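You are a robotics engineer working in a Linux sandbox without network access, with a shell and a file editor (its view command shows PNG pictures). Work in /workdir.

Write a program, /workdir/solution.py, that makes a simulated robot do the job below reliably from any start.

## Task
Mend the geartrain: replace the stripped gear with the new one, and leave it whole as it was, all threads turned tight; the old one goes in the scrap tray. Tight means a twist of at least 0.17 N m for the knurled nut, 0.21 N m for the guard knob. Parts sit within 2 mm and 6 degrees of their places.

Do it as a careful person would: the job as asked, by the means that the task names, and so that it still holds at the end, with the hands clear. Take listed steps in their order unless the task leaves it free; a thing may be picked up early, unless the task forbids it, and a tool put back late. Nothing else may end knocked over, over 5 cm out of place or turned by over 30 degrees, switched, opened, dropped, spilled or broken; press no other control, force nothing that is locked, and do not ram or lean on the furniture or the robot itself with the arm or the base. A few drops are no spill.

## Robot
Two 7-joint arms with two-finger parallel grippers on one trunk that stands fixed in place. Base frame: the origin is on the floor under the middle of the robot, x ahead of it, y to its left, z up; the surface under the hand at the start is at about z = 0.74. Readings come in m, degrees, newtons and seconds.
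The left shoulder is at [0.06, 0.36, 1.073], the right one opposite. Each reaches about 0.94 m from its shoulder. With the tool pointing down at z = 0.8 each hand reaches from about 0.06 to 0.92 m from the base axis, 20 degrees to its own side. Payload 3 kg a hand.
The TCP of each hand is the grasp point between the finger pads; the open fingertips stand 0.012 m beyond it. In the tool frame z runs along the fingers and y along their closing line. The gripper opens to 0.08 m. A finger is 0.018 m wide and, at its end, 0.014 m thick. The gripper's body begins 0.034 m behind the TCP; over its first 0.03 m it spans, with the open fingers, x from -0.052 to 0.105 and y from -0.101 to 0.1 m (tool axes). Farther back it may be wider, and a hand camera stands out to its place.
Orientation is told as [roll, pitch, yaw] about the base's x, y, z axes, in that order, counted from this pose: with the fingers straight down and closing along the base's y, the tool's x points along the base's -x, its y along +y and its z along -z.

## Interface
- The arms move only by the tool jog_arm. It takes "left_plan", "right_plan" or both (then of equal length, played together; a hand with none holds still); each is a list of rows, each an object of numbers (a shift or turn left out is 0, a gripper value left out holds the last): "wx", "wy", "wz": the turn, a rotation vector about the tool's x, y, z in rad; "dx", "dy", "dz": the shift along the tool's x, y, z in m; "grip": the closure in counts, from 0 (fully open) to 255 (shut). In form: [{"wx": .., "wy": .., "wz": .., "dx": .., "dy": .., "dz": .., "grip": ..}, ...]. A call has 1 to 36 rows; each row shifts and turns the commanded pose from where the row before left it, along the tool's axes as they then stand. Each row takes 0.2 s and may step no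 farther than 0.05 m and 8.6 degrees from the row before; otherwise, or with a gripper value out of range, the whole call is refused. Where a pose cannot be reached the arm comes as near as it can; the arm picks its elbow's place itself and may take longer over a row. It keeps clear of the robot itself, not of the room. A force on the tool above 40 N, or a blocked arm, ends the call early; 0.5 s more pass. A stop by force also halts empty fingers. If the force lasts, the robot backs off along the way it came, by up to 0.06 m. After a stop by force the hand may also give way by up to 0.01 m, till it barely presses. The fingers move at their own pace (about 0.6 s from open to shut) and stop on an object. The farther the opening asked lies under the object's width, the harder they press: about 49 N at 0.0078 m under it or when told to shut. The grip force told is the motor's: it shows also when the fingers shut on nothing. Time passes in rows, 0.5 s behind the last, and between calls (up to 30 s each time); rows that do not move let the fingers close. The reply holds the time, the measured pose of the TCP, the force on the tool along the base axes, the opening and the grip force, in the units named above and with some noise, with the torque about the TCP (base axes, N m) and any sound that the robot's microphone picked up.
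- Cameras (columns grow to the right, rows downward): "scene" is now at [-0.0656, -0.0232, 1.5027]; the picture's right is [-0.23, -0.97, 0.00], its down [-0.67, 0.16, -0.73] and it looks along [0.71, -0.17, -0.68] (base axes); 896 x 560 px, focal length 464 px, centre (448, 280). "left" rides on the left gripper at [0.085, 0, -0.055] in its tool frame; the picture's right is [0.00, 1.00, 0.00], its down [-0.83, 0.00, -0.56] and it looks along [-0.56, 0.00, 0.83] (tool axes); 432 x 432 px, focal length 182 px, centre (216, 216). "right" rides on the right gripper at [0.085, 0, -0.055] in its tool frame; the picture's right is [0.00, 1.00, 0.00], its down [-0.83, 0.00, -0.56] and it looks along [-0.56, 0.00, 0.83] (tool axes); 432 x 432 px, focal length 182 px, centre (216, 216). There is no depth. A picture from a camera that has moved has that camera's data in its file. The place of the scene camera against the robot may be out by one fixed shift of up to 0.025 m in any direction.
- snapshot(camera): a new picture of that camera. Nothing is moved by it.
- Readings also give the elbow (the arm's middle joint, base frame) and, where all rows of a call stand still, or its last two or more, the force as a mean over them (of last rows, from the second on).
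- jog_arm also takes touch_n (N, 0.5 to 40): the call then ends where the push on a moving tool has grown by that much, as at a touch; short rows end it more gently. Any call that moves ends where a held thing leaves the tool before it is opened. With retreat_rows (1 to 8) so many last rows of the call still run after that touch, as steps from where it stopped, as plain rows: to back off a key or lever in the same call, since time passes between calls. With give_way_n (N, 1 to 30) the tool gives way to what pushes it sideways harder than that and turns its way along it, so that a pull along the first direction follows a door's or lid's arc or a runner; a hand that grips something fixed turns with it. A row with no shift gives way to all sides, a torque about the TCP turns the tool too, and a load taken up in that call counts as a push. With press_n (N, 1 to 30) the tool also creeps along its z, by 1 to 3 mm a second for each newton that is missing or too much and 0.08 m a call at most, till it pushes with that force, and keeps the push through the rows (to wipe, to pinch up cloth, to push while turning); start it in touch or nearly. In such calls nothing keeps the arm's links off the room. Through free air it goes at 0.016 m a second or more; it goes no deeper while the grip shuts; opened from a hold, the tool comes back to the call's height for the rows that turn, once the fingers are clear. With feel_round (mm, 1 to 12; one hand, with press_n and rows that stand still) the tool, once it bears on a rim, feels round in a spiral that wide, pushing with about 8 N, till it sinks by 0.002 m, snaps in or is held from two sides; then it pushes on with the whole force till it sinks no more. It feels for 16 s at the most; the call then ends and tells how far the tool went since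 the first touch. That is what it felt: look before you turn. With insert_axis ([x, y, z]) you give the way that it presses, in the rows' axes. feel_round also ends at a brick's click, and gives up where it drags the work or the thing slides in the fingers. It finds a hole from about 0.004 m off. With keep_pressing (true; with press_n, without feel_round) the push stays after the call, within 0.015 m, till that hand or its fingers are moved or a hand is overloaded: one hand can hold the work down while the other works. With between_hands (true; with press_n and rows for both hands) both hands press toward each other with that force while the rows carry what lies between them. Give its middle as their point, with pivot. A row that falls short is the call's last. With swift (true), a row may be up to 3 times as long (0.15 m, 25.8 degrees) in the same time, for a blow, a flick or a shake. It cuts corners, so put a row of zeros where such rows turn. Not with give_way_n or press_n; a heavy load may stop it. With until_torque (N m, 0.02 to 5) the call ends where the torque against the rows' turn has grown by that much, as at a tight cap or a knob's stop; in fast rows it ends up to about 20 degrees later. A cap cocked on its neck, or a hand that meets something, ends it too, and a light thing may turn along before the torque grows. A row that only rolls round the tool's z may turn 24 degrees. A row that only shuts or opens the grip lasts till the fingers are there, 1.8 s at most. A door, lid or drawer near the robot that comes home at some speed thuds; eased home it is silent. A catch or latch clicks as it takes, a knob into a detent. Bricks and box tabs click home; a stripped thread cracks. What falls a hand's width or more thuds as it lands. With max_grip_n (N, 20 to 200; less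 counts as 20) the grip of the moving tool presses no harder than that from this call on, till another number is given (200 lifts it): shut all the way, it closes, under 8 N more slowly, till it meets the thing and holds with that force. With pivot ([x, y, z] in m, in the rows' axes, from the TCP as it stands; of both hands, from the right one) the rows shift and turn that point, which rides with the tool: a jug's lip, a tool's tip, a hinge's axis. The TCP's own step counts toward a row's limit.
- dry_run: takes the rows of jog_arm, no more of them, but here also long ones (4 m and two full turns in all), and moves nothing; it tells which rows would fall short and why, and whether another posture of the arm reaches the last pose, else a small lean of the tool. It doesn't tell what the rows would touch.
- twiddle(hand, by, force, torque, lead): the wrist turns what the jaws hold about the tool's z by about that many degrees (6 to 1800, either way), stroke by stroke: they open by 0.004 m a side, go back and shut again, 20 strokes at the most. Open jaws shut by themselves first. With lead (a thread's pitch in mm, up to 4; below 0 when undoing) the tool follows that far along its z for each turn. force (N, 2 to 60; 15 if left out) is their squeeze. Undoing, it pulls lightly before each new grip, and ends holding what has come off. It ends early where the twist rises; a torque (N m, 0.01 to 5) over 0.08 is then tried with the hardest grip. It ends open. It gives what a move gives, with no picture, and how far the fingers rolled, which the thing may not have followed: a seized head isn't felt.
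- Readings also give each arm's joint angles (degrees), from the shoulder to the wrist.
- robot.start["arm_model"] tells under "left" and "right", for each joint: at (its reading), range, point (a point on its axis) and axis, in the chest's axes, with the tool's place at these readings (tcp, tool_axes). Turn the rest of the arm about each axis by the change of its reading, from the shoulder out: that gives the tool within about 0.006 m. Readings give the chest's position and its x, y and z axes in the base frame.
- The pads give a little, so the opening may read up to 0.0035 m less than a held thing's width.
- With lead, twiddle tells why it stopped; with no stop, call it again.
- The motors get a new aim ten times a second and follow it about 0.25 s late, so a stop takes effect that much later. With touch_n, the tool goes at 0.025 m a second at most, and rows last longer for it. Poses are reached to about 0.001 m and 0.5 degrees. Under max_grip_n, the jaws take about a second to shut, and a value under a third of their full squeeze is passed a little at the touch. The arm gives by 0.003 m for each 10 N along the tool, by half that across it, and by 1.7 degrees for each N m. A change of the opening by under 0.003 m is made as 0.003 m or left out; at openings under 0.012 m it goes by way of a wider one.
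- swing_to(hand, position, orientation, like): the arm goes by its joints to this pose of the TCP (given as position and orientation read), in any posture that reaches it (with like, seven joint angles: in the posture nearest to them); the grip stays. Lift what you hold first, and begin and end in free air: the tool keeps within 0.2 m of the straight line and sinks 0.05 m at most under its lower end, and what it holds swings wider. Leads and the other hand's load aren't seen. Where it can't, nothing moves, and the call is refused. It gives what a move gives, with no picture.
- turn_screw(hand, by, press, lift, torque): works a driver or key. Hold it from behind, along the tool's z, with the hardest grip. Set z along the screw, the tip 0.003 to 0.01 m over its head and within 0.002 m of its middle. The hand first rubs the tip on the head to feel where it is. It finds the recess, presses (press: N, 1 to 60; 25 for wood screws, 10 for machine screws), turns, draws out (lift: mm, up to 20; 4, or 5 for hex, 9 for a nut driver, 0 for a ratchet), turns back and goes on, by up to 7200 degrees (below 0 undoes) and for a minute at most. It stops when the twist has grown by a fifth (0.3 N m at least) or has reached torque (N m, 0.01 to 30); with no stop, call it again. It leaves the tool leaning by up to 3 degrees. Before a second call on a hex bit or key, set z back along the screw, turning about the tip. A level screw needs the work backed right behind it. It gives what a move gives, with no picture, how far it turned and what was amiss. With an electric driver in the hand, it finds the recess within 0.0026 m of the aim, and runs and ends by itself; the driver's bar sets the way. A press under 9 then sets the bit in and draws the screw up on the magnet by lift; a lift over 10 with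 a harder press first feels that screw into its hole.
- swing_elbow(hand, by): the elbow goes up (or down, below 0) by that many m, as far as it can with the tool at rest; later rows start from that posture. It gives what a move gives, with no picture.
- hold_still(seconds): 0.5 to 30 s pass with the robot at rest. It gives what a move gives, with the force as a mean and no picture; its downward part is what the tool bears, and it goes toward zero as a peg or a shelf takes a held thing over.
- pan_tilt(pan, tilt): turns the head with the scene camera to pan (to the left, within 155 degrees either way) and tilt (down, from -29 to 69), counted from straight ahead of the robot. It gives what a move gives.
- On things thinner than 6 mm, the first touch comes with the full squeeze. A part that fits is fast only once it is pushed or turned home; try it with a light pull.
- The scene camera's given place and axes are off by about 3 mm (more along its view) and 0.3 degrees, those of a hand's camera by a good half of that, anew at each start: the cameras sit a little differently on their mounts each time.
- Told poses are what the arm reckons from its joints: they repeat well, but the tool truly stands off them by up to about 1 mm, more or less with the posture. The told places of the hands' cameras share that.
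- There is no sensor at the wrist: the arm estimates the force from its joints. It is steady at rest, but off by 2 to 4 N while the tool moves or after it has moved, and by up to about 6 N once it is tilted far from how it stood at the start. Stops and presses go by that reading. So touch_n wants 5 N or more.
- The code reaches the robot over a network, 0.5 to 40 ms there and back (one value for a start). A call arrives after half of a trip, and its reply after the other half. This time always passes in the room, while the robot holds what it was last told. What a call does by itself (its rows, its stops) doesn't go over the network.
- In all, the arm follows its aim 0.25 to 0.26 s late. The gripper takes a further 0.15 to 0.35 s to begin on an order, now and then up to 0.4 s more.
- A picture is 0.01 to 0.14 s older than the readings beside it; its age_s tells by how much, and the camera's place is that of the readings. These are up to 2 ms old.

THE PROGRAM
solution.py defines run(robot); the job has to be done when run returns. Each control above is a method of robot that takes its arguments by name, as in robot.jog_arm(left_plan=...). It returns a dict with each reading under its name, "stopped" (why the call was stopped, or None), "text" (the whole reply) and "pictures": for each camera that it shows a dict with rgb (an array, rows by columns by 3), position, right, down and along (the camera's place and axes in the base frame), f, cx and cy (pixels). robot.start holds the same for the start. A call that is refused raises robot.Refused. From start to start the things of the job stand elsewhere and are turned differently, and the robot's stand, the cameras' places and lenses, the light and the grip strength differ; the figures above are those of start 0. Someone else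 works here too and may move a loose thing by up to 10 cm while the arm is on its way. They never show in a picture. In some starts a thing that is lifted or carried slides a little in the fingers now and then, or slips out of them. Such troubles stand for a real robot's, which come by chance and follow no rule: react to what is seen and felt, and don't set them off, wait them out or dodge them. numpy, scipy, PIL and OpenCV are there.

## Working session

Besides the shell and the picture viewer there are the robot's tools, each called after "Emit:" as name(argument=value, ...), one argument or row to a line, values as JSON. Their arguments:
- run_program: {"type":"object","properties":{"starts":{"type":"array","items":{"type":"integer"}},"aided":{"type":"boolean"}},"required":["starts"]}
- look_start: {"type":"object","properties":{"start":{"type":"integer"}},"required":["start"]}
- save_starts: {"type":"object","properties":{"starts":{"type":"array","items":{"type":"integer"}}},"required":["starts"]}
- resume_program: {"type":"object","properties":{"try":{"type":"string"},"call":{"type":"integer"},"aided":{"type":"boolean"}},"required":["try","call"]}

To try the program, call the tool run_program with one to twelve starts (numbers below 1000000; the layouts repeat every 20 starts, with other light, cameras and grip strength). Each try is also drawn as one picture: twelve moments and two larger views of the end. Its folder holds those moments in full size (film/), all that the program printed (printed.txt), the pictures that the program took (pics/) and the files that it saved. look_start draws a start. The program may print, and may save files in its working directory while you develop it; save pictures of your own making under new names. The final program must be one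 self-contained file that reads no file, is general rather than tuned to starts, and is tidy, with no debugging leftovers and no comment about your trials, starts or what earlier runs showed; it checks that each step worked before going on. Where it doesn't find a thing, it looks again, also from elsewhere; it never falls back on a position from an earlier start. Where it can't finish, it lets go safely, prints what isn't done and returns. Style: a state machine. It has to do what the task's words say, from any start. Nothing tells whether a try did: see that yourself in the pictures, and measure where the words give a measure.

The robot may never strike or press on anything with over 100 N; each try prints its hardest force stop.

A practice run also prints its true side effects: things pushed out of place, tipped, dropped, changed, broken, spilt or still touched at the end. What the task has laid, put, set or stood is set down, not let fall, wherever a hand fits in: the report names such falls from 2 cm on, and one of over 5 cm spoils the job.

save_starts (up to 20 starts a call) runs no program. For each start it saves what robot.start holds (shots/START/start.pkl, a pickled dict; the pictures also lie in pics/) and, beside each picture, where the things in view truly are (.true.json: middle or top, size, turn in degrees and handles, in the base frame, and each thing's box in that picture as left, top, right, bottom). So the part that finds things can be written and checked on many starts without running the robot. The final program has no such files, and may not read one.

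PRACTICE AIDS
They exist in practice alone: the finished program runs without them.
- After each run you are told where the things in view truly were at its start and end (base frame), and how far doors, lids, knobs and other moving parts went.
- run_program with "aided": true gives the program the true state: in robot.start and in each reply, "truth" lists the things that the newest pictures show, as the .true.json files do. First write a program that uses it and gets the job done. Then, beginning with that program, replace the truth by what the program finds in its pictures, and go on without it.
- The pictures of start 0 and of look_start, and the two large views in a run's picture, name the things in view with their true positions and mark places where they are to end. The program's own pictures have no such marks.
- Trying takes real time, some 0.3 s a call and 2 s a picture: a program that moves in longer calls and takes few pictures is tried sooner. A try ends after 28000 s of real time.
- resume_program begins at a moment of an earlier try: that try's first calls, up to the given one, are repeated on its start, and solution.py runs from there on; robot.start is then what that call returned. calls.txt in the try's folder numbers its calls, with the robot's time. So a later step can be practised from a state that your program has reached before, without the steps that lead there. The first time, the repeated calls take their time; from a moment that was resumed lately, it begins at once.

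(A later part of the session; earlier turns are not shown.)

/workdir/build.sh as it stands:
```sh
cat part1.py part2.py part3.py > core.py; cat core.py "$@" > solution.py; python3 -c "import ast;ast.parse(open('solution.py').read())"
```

```bash
cd /workdir && cat part3.py
```

```text
# ----------------------------------------------------------------------------------------- state machine

class State(Enum):
    SURVEY = auto()
    MAP = auto()
    MEASURE = auto()
    NEXT = auto()
    IDENTIFY = auto()
    FETCH = auto()
    SEARCH = auto()
    UNSCREW = auto()
    PICK = auto()
    PARK = auto()
    SCRAP = auto()
    FIT = auto()
    TIGHTEN = auto()
    RECOVER = auto()
    INSPECT = auto()
    DONE = auto()


ERRANDS = [('right knob', State.PARK), ('left knob', State.PARK), ('guard', State.PARK), ('nut', State.PARK),
           ('collar', State.PARK), ('stripped gear', State.SCRAP), ('new gear', State.FIT), ('collar', State.FIT),
           ('nut', State.FIT), ('guard', State.FIT), ('right knob', State.FIT), ('left knob', State.FIT)]
MOST_TROUBLES = 8
TIGHT_TORQUE = 0.33


class Job:
    """Each state is a method that does one step, checks it, and names the next state."""

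    def __init__(self, robot):
        self.robot = robot
        self.arm = Arm(robot)
        self.mount, self.white = np.zeros(6), np.ones(3)
        self.bench = None
        self.errands = list(ERRANDS)
        self.part = None
        self.troubles = 0
        self.blocked_spots = []
        self.guard_spot = None
        self.mesh_angle = 0.0
        self.in_hand = None
        self.offset, self.turn = np.zeros(3), 0.0
        self.turned = 0.0

    def run(self):
        state = State.SURVEY
        try:
            while state is not State.DONE:
                try:
                    state = getattr(self, state.name.lower())()
                except (Trouble, self.robot.Refused) as trouble:
                    state = self.after(trouble, state)
        except GiveUp as reason:
            self.stand_down()
            left = ', '.join(f'{goal.name.lower()} the {name}' for name, goal in self.errands)
            print(f'Stopped, because {reason}. Not done: {left or "the last check"}.')
        else:
            print('The geartrain is mended and the stripped gear is in the scrap tray.')

    def after(self, trouble, state):
        """The state to go on with after a trouble."""
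        subject = f'the {self.part.name}' if self.part else 'the geartrain'
        print(f'{state.name.capitalize()} {subject}: {trouble}.')
        self.troubles += 1
        if self.troubles > MOST_TROUBLES:
            raise GiveUp(f'the trouble with {subject} does not end')
        if isinstance(trouble, Dropped):
            self.part.held, self.part.xy, self.part.foot = False, self.arm.position[:2], 0.0
        return State.RECOVER if self.part else state

    # -- looking and moving

    def named(self, name):
        return next((part for part in self.bench.parts if part.name == name), None)

    def look(self, rows=ROWS_ABOVE_FINGERS):
        return View(self.arm.picture(), self.mount, self.white, rows)

    def top(self, part, foot=None):
        return self.bench.table + (part.foot if foot is None else foot) + part.kind.height

    def grip_height(self, part, foot=None):
        return self.bench.table + (part.foot if foot is None else foot) + part.kind.hold

    def travel(self, xy, yaw, z=0.0):
        """Go over the things on the table to xy, no higher than need be, and end at z or the lowest safe height."""
        arm, bench = self.arm, self.bench
        load = self.part if self.part and self.part.held else None
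        yaw = np.clip(yaw, *wrist_range(xy))
        count = int(max(distance(xy, arm.aim[:2]) / 0.015, abs(yaw - arm.yaw) / 7.5)) + 2
        places, yaws = np.linspace(arm.aim[:2], xy, count), np.linspace(arm.yaw, yaw, count)
        obstacles = bench.obstacles()
        safe = np.array([bench.safe_height(obstacles, place, turn, load) for place, turn in zip(places, yaws)])
        heights = np.maximum(ndimage.maximum_filter1d(safe, 3), 0 if load else np.linspace(arm.aim[2], z, count))
        steps = abs(np.subtract.outer(np.arange(count), np.arange(count)))
        heights = (heights - 0.012 * steps).max(axis=1)
        heights[0] = max(heights[0], arm.aim[2])
        waypoints = [(np.r_[place, height], turn) for place, height, turn in zip(places, heights, yaws)]
        arm.follow(waypoints + [(np.r_[xy, max(z, safe[-1])], yaw)])

    def look_over(self, xy, height, turn=0.0):
        self.travel(xy, self.bench.facing + turn, self.bench.table + height)
        return self.look()

    def ring_near(self, view, kind, xy, z, reach=0.008):
        rings = find_rings(view, kind, xy, z, reach)
        return fit_ring(view, kind, rings[0][1], z) if rings and rings[0][0] > 0.3 else None

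    def spot_part(self, view, part, reach):
        """The best sighting (score, xy, foot) of a loose part within reach of where it was, or None."""
        bench = self.bench
        others = [np.r_[other.xy, self.top(other)] for other in bench.parts if other is not part and other.kind is not GUARD]
        others += [np.r_[xy, bench.table + SEAT[NUT] + NUT.height] for xy, _ in bench.shafts]
        levels = {0.0, TRAY_FLOOR, PLATE_TOP, self.named('guard').foot + GUARD.height} if reach > 0.05 else {part.foot}
        sightings = []
        for foot in levels:
            z = self.top(part, foot)
            for score, xy in find_rings(view, part.kind, part.xy, z, reach):
                known = any(distance(view.on_level(view.pixel(other), z), xy) < 0.008 for other in others)
                supported = reach <= 0.05 or bench.ground(xy, part) == foot
                if score > 0.3 and supported and not known and part.fits(view, xy, z):
                    sightings.append((score, fit_ring(view, part.kind, xy, z), foot))
        return max(sightings, key=lambda sighting: sighting[0], default=None)

    def sight(self, part):
        """Look at the loose part under the hand and note exactly where it is; tell whether it shows."""
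        view = self.look()
        if part.kind is GUARD:
            found = fit_guard(view, part.xy, part.angle, self.top(part))
            if found:
                part.xy, part.angle = found[:2]
            return bool(found)
        found = self.spot_part(view, part, 0.02)
        if found:
            part.xy = found[1]
            if part.kind is GEAR:
                part.angle = find_teeth(view, part.xy, self.bench.table + part.foot + TEETH_TOP, TEETH)[0]
        return bool(found)

    def viewpoints(self, near):
        """Places and hand turns to look from: first round `near`, then all along the table."""
        bench = self.bench
        left, front = np.array([unit(bench.angle), unit(bench.angle + 90)]) @ (near - bench.centre)
        close = [(bench.at(left + aside, max(front, -0.02)), turn) for aside, turn in ((0, 0), (-0.09, 50), (0.09, -40))]
        far = [(bench.at(aside, ahead), 0) for ahead in (0.1, -0.02) for aside in (-0.38, -0.19, 0, 0.17)]
        return close + sorted(far, key=lambda viewpoint: distance(viewpoint[0], near))

    def find_tray(self, near):
        for xy, turn in self.viewpoints(near):
            if self.note_tray(self.look_over(xy - 0.03 * unit(bearing(xy - SHOULDER)), 0.2, turn), near):
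                return
        raise GiveUp('the scrap tray is nowhere to be seen')

    def note_tray(self, view, near):
        tray = find_box(view, redness, 0.4, TRAY_HALF, near, self.bench.table + TRAY_TOP, 0.009)
        self.bench.tray = tray or self.bench.tray
        return bool(tray)

    # -- holding a part

    def seen_in_hand(self):
        """How the held part shows in the hand, as lengths that change when it slides; None if it does not show."""
        arm, part = self.arm, self.part
        view = self.look(ROWS_ABOVE_FINGERS if part.kind is GUARD else ROWS_ABOVE_PALM)
        expected = arm.position + arm.axes @ (0, 0, part.kind.hold - part.kind.height)
        if part.kind is GUARD:
            found = fit_guard(view, expected[:2], arm.yaw, expected[2])
            return found and np.array([(found[0] - expected[:2]) @ unit(arm.yaw), found[2]])
        xy = self.ring_near(view, part.kind, expected[:2], expected[2], 0.014)
        return None if xy is None else np.array([(xy - expected[:2]) @ unit(arm.yaw), 0.0])

    def take_hold(self):
        """Note that the part is in the hand, and how it sits there."""
        arm, part = self.arm, self.part
        arm.load_width = arm.opening
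        part.held, part.mounted = True, False
        self.offset = np.r_[(part.xy - arm.position[:2]) @ unit(arm.yaw), 0, 0]
        self.turn = part.angle - arm.yaw

    def check_hold(self, tolerance):
        now = self.seen_in_hand()
        if now is not None and self.in_hand is not None and abs(now - self.in_hand).max() > tolerance:
            raise Trouble('it slid in the fingers')

    def let_go(self, xy, foot, wider=0.012):
        arm, part = self.arm, self.part
        arm.open(part.kind.width + wider)
        arm.adopt()
        part.held, part.xy, part.foot, part.angle = False, xy, foot, arm.yaw + self.turn
        arm.move(arm.aim[:2], arm.aim[2] + 0.03, step=0.01)

    def centre_on(self, part):
        """Bring the open fingers back round a part on its thread."""
        if distance(self.arm.aim, np.r_[part.home, self.grip_height(part)]) > 0.0007:
            self.arm.shift(part.home, self.grip_height(part))

    def finish_errand(self):
        self.errands.pop(0)
        self.part, self.troubles = None, 0
        return State.NEXT

    # -- states

    def survey(self):
        """Find the geartrain: roughly with the head, then by its two knobs with the hand."""
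        arm = self.arm
        arm.rest_left_hand()
        for pan in (None, 0, -30, 25):
            if pan is not None:
                self.robot.pan_tilt(pan=pan, tilt=45)
            scene = View(arm.picture('scene'))
            scene.white = balanced(scene, (0.65, -0.1), 0.2, TABLE_GUESS)
            for guess in geartrain_guesses(scene, TABLE_GUESS):
                for back, aside in ((0.09, 0.0), (0.04, -0.06)):
                    arm.move(guess - (back, -aside), TABLE_GUESS + 0.26, 0, step=0.04)
                    view = self.look()
                    z = TABLE_GUESS + SEAT[KNOB] + KNOB.height
                    rings = find_rings(view, KNOB, guess, z, 0.16)
                    pairs = [(a[0] + b[0], a[1], b[1]) for k, a in enumerate(rings) for b in rings[:k]
                             if abs(distance(a[1], b[1]) - 2 * POST_OFFSET) < 0.01 and min(a[0], b[0]) > 0.35]
                    if pairs:
                        self.bench = Bench(max(pairs, key=lambda pair: pair[0])[1:])
                        self.white = balanced(view, self.bench.at(0, 0.1), 0.2, TABLE_GUESS)
                        return State.MAP
        raise GiveUp('the geartrain is nowhere to be seen')

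    def map(self):
        """Find the tray, the new gear and the free parts of the table."""
        bench = self.bench
        bench.parts = [Part(name, KNOB, post, post, SEAT[KNOB], mounted=True)
                       for name, post in zip(('right knob', 'left knob'), bench.posts)]
        bench.parts.append(Part('guard', GUARD, bench.centre, bench.centre, SEAT[GUARD], bench.angle, mounted=True))
        gear = Part('new gear', GEAR, None, bench.centre, 0.0)
        sightings = []
        for left, front in ((0, 0.09), (0.17, 0.07), (-0.2, 0.07), (-0.36, 0.03), (-0.17, -0.02), (0.15, -0.02)):
            gear.xy = bench.at(left, front)
            view = self.look_over(gear.xy, 0.25)
            bench.add_view(view)
            self.note_tray(view, gear.xy)
            sightings += filter(None, [self.spot_part(view, gear, 0.22)])
            if left < 0 and sightings:
                break
        if not sightings:
            raise GiveUp('the new gear is nowhere to be seen')
        _, gear.xy, gear.foot = max(sightings, key=lambda sighting: sighting[0])
        bench.parts.append(gear)
        if not bench.tray:
            self.find_tray(bench.at(0.25, 0))
        bench.finish_map()
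        return State.MEASURE

    def measure(self):
        """Feel the height of the table; fix the posts and the camera's mount from views of the knobs."""
        arm, bench = self.arm, self.bench
        right, left, guard = bench.parts[:3]
        spot, yaw = bench.free_spot(right, bench.at(0.08, 0.1))
        self.travel(spot, yaw)
        arm.shut()
        touches = []
        while len(touches) < 2 or abs(touches[-1] - touches[-2]) > 0.001:
            if len(touches) == 5:
                raise Trouble('the table could not be felt')
            arm.feel_down(min(touches, default=TABLE_GUESS + FINGER_TIP) - 0.001, touch_n=6)
            touches.append(arm.position[2])
            arm.move(spot, arm.aim[2] + 0.005)
        bench.table = np.mean(touches[-2:]) - FINGER_TIP
        arm.move(spot, bench.table + 0.06)
        arm.open(0.06)

        z, sightings = self.top(right), []
        for number, knob in ((1, left), (0, right)):
            low, high = wrist_range(knob.xy)
            close = self.grip_height(knob) + 0.03
            poses = [(knob.xy + 0.02 * unit(bench.facing), bench.facing, close + 0.07)]
            poses += [(knob.xy, yaw, close) for yaw in (high, (low + high) / 2, low)]
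            for xy, yaw, height in poses:
                self.travel(xy, yaw, height)
                view = self.look()
                found = self.ring_near(view, KNOB, knob.xy, z, 0.012)
                if found is not None:
                    sightings.append((view.picture, number, view.pixel(np.r_[found, z])))
        if len(sightings) < 6:
            raise Trouble('the knobs did not show well')
        self.mount, posts = calibrate(sightings, bench.posts, z)
        bench.set_posts(posts)
        for part, home in zip((right, left, guard), (*bench.posts, bench.centre)):
            part.home = part.xy = home
        guard.angle = bench.angle
        self.guard_spot = bench.free_spot(guard, bench.at(0, 0.17))[0]
        return State.NEXT

    def next(self):
        if not self.errands:
            return State.INSPECT
        self.part = self.named(self.errands[0][0])
        return State.FETCH if self.part else State.IDENTIFY

    def identify(self):
        """With the guard off, find the shafts, and which of them bears the rusty, stripped gear."""
        bench = self.bench
        z = bench.table + SEAT[NUT] + NUT.height
        view = self.look_over(bench.centre + 0.01 * self.troubles * unit(bench.facing), 0.14)
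        nuts = [fit_ring(view, NUT, xy, z) for score, xy in find_rings(view, NUT, bench.centre, z, 0.08)
                if score > 0.35 and abs((xy - bench.centre) @ unit(bench.facing)) < 0.005]
        rust = [redness(view.colour(xy, (0.017, 0.019), bench.table + SEAT[GEAR] + TEETH_TOP)) for xy in nuts]
        if len(nuts) != 3 or max(rust) < 0.12:
            raise Trouble('the stripped gear did not show')
        rough = nuts.pop(int(np.argmax(rust)))
        sightings = []
        low, high = wrist_range(rough)
        for yaw in (low + 180, low + 90, low):
            self.travel(rough, yaw, z + 0.032)
            sightings.append(self.ring_near(self.look(), NUT, rough, z, 0.004))
        shaft = np.mean([xy for xy in sightings if xy is not None] or [rough], axis=0)
        bench.shafts = [(xy, 2 * round((distance(xy, rough) / PITCH_RADIUS_PER_TOOTH - TEETH) / 2)) for xy in nuts]
        bench.parts += [Part(name, kind, shaft, shaft, SEAT[kind], mounted=True, rusty=kind is GEAR)
                        for name, kind in (('nut', NUT), ('collar', COLLAR), ('stripped gear', GEAR))]
        self.named('new gear').home = shaft
        return State.NEXT

    def fetch(self):
        part = self.part
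        if part.kind is GEAR and not part.rusty:
            self.read_mesh()
        return State.UNSCREW if part.mounted and part.kind in (NUT, KNOB) else State.PICK

    def read_mesh(self):
        """Work out from the teeth of the two neighbours how the new gear has to be turned."""
        bench, home = self.bench, self.part.home
        view = self.look_over(home + 0.03 * unit(bench.facing), 0.12)
        wave = 0
        for xy, count in bench.shafts:
            tooth, plain = find_teeth(view, xy, bench.table + SEAT[GEAR] + TEETH_TOP, count)
            toward = bearing(xy - home)
            wave += plain * np.exp(1j * np.radians(180 - (tooth - toward - 180) * count + toward * TEETH))
        self.mesh_angle = np.degrees(np.angle(wave)) / TEETH

    def search(self):
        """Look for a part that is not where it was."""
        bench, part = self.bench, self.part
        self.arm.open(0.06)
        for xy, turn in self.viewpoints(part.xy):
            view = self.look_over(xy, 0.24 if part.kind is GUARD else 0.17, turn)
            if part.kind is GUARD:
                found = find_box(view, yellowness, 0.2, GUARD_HALF, xy, bench.table + GUARD.height, 0.006)
                if found:
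                    part.xy, part.angle, part.foot = found[0], bench.angle + wrap(found[1] - bench.angle, 180), 0.0
                    return State.PICK
            else:
                part.xy = xy
                found = self.spot_part(view, part, 0.2)
                if found:
                    _, part.xy, part.foot = found
                    return State.PICK
        raise GiveUp(f'the {part.name} is nowhere to be seen')

    def unscrew(self):
        arm, part = self.arm, self.part
        low, high = wrist_range(part.home)
        opening, thread_end = part.kind.width + 0.011, SEAT[part.kind] + THREAD_LENGTH
        self.travel(part.home, low, self.grip_height(part) + 0.03)
        arm.open(opening)
        arm.move(part.home, self.grip_height(part), step=0.005, touch_n=15)
        for _ in range(16):
            arm.play([grip_row(0)] + twist_rows(low - high))
            if abs(arm.opening - part.kind.width) > 0.003:
                raise Trouble('it is not between the fingers')
            part.foot = min(thread_end, part.foot + (high - low) / 360 * THREAD_PITCH)
            if part.foot > thread_end - THREAD_PITCH and arm.comes_along(0.0036):
                arm.adopt()
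                self.take_hold()
                return self.lift_off(0.008)
            arm.open(opening)
            arm.roll_to(low)
            self.centre_on(part)
        raise Trouble('it does not come off its thread')

    def pick(self):
        """Take a part that is not screwed on; a loose one is watched until the fingers are just above it."""
        arm, bench, part = self.arm, self.bench, self.part
        kind, z = part.kind, self.grip_height(part)
        opening = kind.width + (0.012 if part.mounted else 0.022)
        yaw = part.angle if kind is GUARD else bench.best_yaw(part, part.xy, z, opening)[0]
        arm.open(opening)
        self.travel(part.xy, yaw, z + 0.05)
        if not part.mounted:
            for _ in range(5):
                before = part.xy
                if not self.sight(part):
                    raise Trouble('it is not where it was')
                if distance(before, part.xy) > 0.004:
                    yaw = part.angle if kind is GUARD else bench.best_yaw(part, part.xy, z, opening)[0]
                    self.travel(part.xy, yaw, z + 0.05)
                elif arm.aim[2] > z + 0.035 or distance(before, part.xy) > 0.0015:
                    arm.move(part.xy, z + 0.028, part.angle if kind is GUARD else yaw, step=0.005, touch_n=12)
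                else:
                    break
            else:
                raise Trouble('it does not keep still')
        arm.move(part.xy, z, step=0.005, touch_n=12)
        arm.shut()
        if abs(arm.opening - kind.width) > 0.0018:
            raise Trouble('the fingers did not close on it')
        rise = {GEAR: 0.028, COLLAR: 0.022, GUARD: 0.019}[kind] if part.mounted else 0.006
        self.take_hold()
        return self.lift_off(rise)

    def lift_off(self, rise):
        """Draw the gripped part straight up, and go on to what the errand wants done with it."""
        arm = self.arm
        self.in_hand = self.seen_in_hand()
        if arm.shift(arm.aim[:2], arm.aim[2] + rise):
            raise Trouble('it is caught')
        return self.errands[0][1]

    def park(self):
        """Set the held part down on a free place."""
        arm, bench, part = self.arm, self.bench, self.part
        taken = list(self.blocked_spots)
        if part.kind is not GUARD and self.named('guard').mounted:
            taken.append(slab(self.guard_spot, bench.angle, GUARD_HALF, 0))
        spot, yaw = bench.free_spot(part, self.guard_spot if part.kind is GUARD else arm.aim[:2], taken)
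        self.travel(spot, yaw)
        z = self.grip_height(part, 0.0)
        gap = arm.feel_down(z)
        if gap > 0.003:
            gap = arm.feel_down(z)
        if gap > (0.012 if self.troubles else 0.004):
            self.blocked_spots.append(disc(spot, 0.015, 0))
            raise Trouble('something lies where it was to be set down')
        self.let_go(spot, 0.0, wider=0.022)
        if not self.sight(part):
            raise Trouble('it is not where it was set down')
        return self.finish_errand() if self.errands[0][1] is State.PARK else State.FETCH

    def scrap(self):
        """Set the stripped gear down in the tray."""
        arm, bench, part = self.arm, self.bench, self.part
        for _ in range(3):
            centre, angle = bench.tray
            choices = []
            for nudge in ((0, 0), (-1, 0), (1, 0), (0, -0.6), (0, 0.6)):
                xy = placed(0.012 * np.array(nudge), centre, angle) - GEAR.hold * lean_at(centre) * unit(bearing(centre - SHOULDER))
                z = self.grip_height(part, TRAY_FLOOR) + GEAR.radius * np.sin(lean_at(xy))
                yaw, room = bench.best_yaw(part, xy, z, GEAR.width + 0.01)
                choices.append((min(room, 0.006) - 0.001 * any(nudge), xy, z, yaw))
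            _, xy, z, yaw = max(choices, key=lambda choice: choice[0])
            self.travel(xy, yaw, bench.table + 0.12)
            if not self.note_tray(self.look(), centre):
                self.find_tray(centre)
            elif distance(bench.tray[0], centre) < 0.006:
                break
        else:
            raise Trouble('the tray does not keep still')
        if arm.feel_down(z) > 0.004 and arm.feel_down(z) > 0.008:
            raise Trouble('it did not reach the floor of the tray')
        self.let_go(bench.tray[0], TRAY_FLOOR, wider=0.01)
        if not self.is_scrapped():
            raise Trouble('it does not show in the tray')
        return self.finish_errand()

    def is_scrapped(self):
        bench, gear = self.bench, self.named('stripped gear')
        for height, turn in ((0.13, 20), (0.17, -20), (0.15, 60)):
            view = self.look_over(bench.tray[0], height, turn)
            self.note_tray(view, bench.tray[0])
            found = self.ring_near(view, GEAR, bench.tray[0], self.top(gear, TRAY_FLOOR), 0.04)
            if found is not None and inside(found, *bench.tray, np.subtract(TRAY_HALF, 0.02)):
                gear.xy = found
                return True
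        return False

    def fit(self):
        """Lower the held part onto its shaft or posts."""
        arm, bench, part = self.arm, self.bench, self.part
        kind = part.kind
        threaded = kind in (NUT, KNOB)
        z = self.grip_height(part, SEAT[kind] + THREAD_LENGTH * threaded)
        if threaded:
            yaw = wrist_range(part.home)[1]
        elif kind is GUARD:
            yaw = bench.angle
        else:
            yaws = self.mesh_angle - self.turn + np.arange(-20, 21) * 360 / TEETH if kind is GEAR else None
            yaw = bench.best_yaw(part, part.home, z, kind.width + 0.012, yaws)[0]
        xy = part.home - self.offset[0] * unit(yaw)
        tip = POST_TOP if kind in (GUARD, KNOB) else SHAFT_TOP
        self.travel(xy, yaw)
        arm.move(xy, self.grip_height(part, tip + 0.007))
        self.check_hold(0.002)
        for _ in range(4):
            gap = arm.feel_down(z)
            if gap > 0.0013 and kind is GEAR and gap < TEETH_TOP + 0.003:
                arm.play(self.rocking_rows(), press_n=5)
            elif gap > 0.0013:
                arm.play([row()] * 2, press_n=9, feel_round=4)
            if arm.position[2] - z < 0.003:
                break
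        else:
            raise Trouble('it does not go down to its seat')
        if threaded:
            return self.start_thread()
        self.check_hold(0.005)
        self.let_go(part.home, SEAT[kind])
        part.mounted = True
        return self.finish_errand()

    @staticmethod
    def rocking_rows():
        rock = row(turn=(0, 0, np.radians(2)))
        back = row(turn=(0, 0, np.radians(-2)))
        return [rock] * 4 + [back] * 8 + [rock] * 4

    def start_thread(self):
        """Turn the part under light pressure until a pull shows that the thread holds it."""
        arm, part = self.arm, self.part
        low, high = wrist_range(part.home)
        for _ in range(3):
            arm.play([{**step, 'dz': 0.0} for step in twist_rows(arm.yaw - low)], press_n=6)
            if not arm.comes_along(0.004):
                arm.open(part.kind.width + 0.011)
                arm.adopt()
                part.held, part.mounted, part.xy, part.foot = False, True, part.home, SEAT[part.kind] + THREAD_LENGTH
                self.turned = high - low
                return State.TIGHTEN
            arm.move(part.home - self.offset[0] * unit(high), arm.aim[2] + 0.004, high)
            arm.feel_down(self.grip_height(part, SEAT[part.kind] + THREAD_LENGTH))
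            arm.play([row()] * 2, press_n=9, feel_round=4)
        raise Trouble('its thread does not take')

    def tighten(self):
        """Run the part down its thread stroke by stroke, until it stands a firm twist."""
        arm, part = self.arm, self.part
        kind = part.kind
        low, high = wrist_range(part.home)
        whole = 360 * THREAD_LENGTH / THREAD_PITCH
        while True:
            if self.turned > whole + 900:
                raise Trouble('it does not get tight')
            arm.open(kind.width + 0.011)
            arm.roll_to(high)
            part.foot = SEAT[kind] + THREAD_LENGTH * max(0.0, 1 - self.turned / whole)
            self.centre_on(part)
            rows = twist_rows(high - low - 30)
            if self.turned < whole - 700:
                arm.play([grip_row(0)] + twist_rows(high - low))
                self.turned += high - arm.yaw
                continue
            arm.shut()
            stopped = arm.play(rows, until_torque=TIGHT_TORQUE)
            self.turned += max(high - arm.yaw, 45)
            if stopped and self.stands_twist():
                break
        self.let_go(part.home, SEAT[kind])
        if not self.sits_home(part):
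            raise Trouble('it is tight, but not down on its seat')
        return self.finish_errand()

    def stands_twist(self):
        """Whether two slow twists in a row, each from a fresh grip, reach the torque at once."""
        arm, part = self.arm, self.part
        for _ in range(2):
            arm.open(part.kind.width + 0.011)
            arm.adopt()
            arm.shut()
            if not arm.play([row(turn=(0, 0, np.radians(2.5)))] * 8, until_torque=TIGHT_TORQUE):
                return False
        return True

    def sits_home(self, part):
        found = self.ring_near(self.look(), part.kind, part.home, self.top(part, SEAT[part.kind]))
        return found is not None and distance(found, part.home) < 0.002

    def recover(self):
        """Get the hand free after a trouble, and take the errand up from where the part now is."""
        arm, part = self.arm, self.part
        arm.adopt()
        if not part.held:
            arm.open(min(FULL_OPENING, max(arm.opening, part.kind.width) + 0.011))
        arm.shift(arm.aim[:2], arm.aim[2] + 0.025)
        if part.held:
            return State.PARK
        return State.FETCH if part.mounted else State.SEARCH

    def inspect(self):
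        """Look over the finished work, and take the hand away."""
        bench = self.bench
        view = self.look_over(bench.centre, 0.19)
        for knob in bench.parts[:2]:
            if self.ring_near(view, KNOB, knob.home, self.top(knob), 0.003) is None:
                raise Trouble(f'the {knob.name} does not show in its place')
        self.arm.move(bench.at(0, 0.12), bench.table + 0.27)
        return State.DONE

    def stand_down(self):
        """Set down what the hand holds, and lift the hand clear."""
        arm = self.arm
        try:
            arm.adopt()
            if self.part and self.part.held:
                arm.feel_down(self.grip_height(self.part, 0.0))
            arm.open(min(FULL_OPENING, arm.opening + 0.012))
            arm.shift(arm.aim[:2], max(arm.aim[2], TABLE_GUESS + 0.2), step=0.015)
        except (Trouble, self.robot.Refused) as trouble:
            print(f'While standing down: {trouble}.')


def run(robot):
    Job(robot).run()
```

```bash
cd /workdir && cat dev.py pk.py; ls runs
```

```text
# ======================= DEV HOOKS =======================
import pickle, sys, traceback
_LOG = open('log.txt', 'w')
def log(*a): print(*a, file=_LOG, flush=True)
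def _who(n=4):
    f = sys._getframe(2); out = []
    while f and len(out) < n:
        if f.f_code.co_name not in ('play', 'picture', 'look', 'run', '<lambda>', 'follow', '_w'): out.append(f.f_code.co_name)
        f = f.f_back
    return '<'.join(out[:n])
class _Robot:
    def __init__(s, r): s.r = r; s.start = r.start; s.Refused = r.Refused; s.k = 0; s.job = None; s.n = 0
    def __getattr__(s, name):
        def call(**k):
            l = getattr(s.r, name)(**k); s.n += 1
            if name == 'hold_still': return l
            if name == 'snapshot':
                s.k += 1; j = s.job; l = {**j.arm.reading, **l}; tag = _who(3).replace('<', '-')
                pic = dict(l['pictures'][k['camera']]); pic['rgb'] = cv2.imencode('.png', np.asarray(pic['rgb']))[1].tobytes()
                pickle.dump(dict(pic=pic, truth=l.get('truth'), p=np.array(l['right_position']), R=read_axes(l['right_orientation']), w=l['right_gripper_width'], mount=j.mount, white=j.white,
                                 part=j.part and dict(name=j.part.name, xy=j.part.xy, foot=j.part.foot, angle=j.part.angle, held=j.part.held), table=j.bench and j.bench.table), open('%03d_%s.pkl' % (s.k, tag), 'wb'))
                log(s.n, 'PIC', s.k, tag, 't', l['time'])
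                if l.get('truth') and j.part:
                    key = {KNOB: 'guard knob', NUT: 'knurled nut', COLLAR: 'thrust collar', GUARD: 'gear guard', GEAR: j.part.name}[j.part.kind]
                    t = [x for x in l['truth'] if x['name'] == key]
                    if t:
                        t = min(t, key=lambda x: distance(x['centre'], l['right_position'])); log('     TRUE', key, t['centre'], t['yaw'], t['tilt'])
                return l
            ex = [x for x in l['text'].split('\n') if not x.startswith(('left', 'right', 'time', 'chest', 'head', 'stop'))]
            st = (l['stopped'] or '').replace('the force on the tool ', '').replace(' (right hand)', '')[:75]
            log(s.n, _who(3), 't', l['time'], 'p', l['right_position'], 'o', l['right_orientation'], 'F', l['right_wrist_force'], 'Tz', l['right_ft_torque'][2], 'w', l['right_gripper_width'], 'g', l['right_grip_force'],
                {a: b for a, b in k.items() if 'plan' not in a} or '', st, ex or '')
            return l
        return call
def _trace(cls, name):
    f = getattr(cls, name)
    def _w(*a, **k):
        r = f(*a, **k); log('   >', name, np.round(r, 4).tolist() if isinstance(r, np.ndarray) else str(r)[:150]); return r
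    setattr(cls, name, _w)
for _n in ('seen_in_hand', 'spot_part', 'ring_near', 'after', 'sits_home', 'stands_twist', 'note_tray'): _trace(Job, _n)
for _n in ('best_yaw', 'free_spot'): _trace(Bench, _n) if _n == 'free_spot' else None
def _state(name):
    f = getattr(Job, name)
    def _w(self):
        log('== STATE', name, self.part and self.part.name)
        r = f(self)
        if name == 'measure': log('   table', self.bench.table, 'mount', self.mount.round(4), 'posts', np.round(self.bench.posts, 4).tolist(), 'tray', self.bench.tray)
        if name == 'identify': log('   shaft', self.named('nut').home.round(4), self.bench.shafts)
        if name == 'map': np.savez_compressed('map.npz', bare=self.bench.bare, seen=self.bench.seen, clutter=self.bench.clutter, centre=self.bench.centre)
        return r
    setattr(Job, name, _w)
for _s in State:
    if _s is not State.DONE: _state(_s.name.lower())
def run(robot):
    r = _Robot(robot); j = Job(r); r.job = j
    try: j.run()
    except Exception: print(traceback.format_exc()[-500:]); log(traceback.format_exc())
import pickle,glob,numpy as np,cv2,sys
def load(s,pat,run='009'):
    return [(f,pickle.load(open(f,'rb'))) for f in sorted(glob.glob(f'runs/{run}_start{s}/{pat}.pkl'))]
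def mont(ims,out,cols,scale=1,labels=None):
    ims=[cv2.resize(np.ascontiguousarray(i).astype(np.uint8),None,fx=scale,fy=scale,interpolation=cv2.INTER_CUBIC if scale>1 else cv2.INTER_AREA) for i in ims]
    ims=[np.dstack([i]*3) if i.ndim==2 else i for i in ims]
    h=max(i.shape[0] for i in ims);w=max(i.shape[1] for i in ims);rows=-(-len(ims)//cols)
    M=np.zeros((rows*h,cols*w,3),np.uint8)
    for k,i in enumerate(ims):
        if labels: cv2.putText(i,str(labels[k]),(3,12),0,0.42,(255,0,255),1)
        M[k//cols*h:k//cols*h+i.shape[0],k%cols*w:k%cols*w+i.shape[1]]=i
    cv2.imwrite('view/'+out,M[...,::-1])
002_start0
003_start0
004_start0
004_start13
005_start0
006_start0
007_start0
008_start0
008_start1
008_start2
008_start3
008_start4
008_start5
009_start1
009_start10
009_start13
009_start15
009_start2
009_start3
009_start5
009_start6
009_start7
009_start9
010_start1
010_start13
010_start3
011_start3
```

```bash
cd /workdir && sh build.sh dev.py
```

```text
(no output)
```

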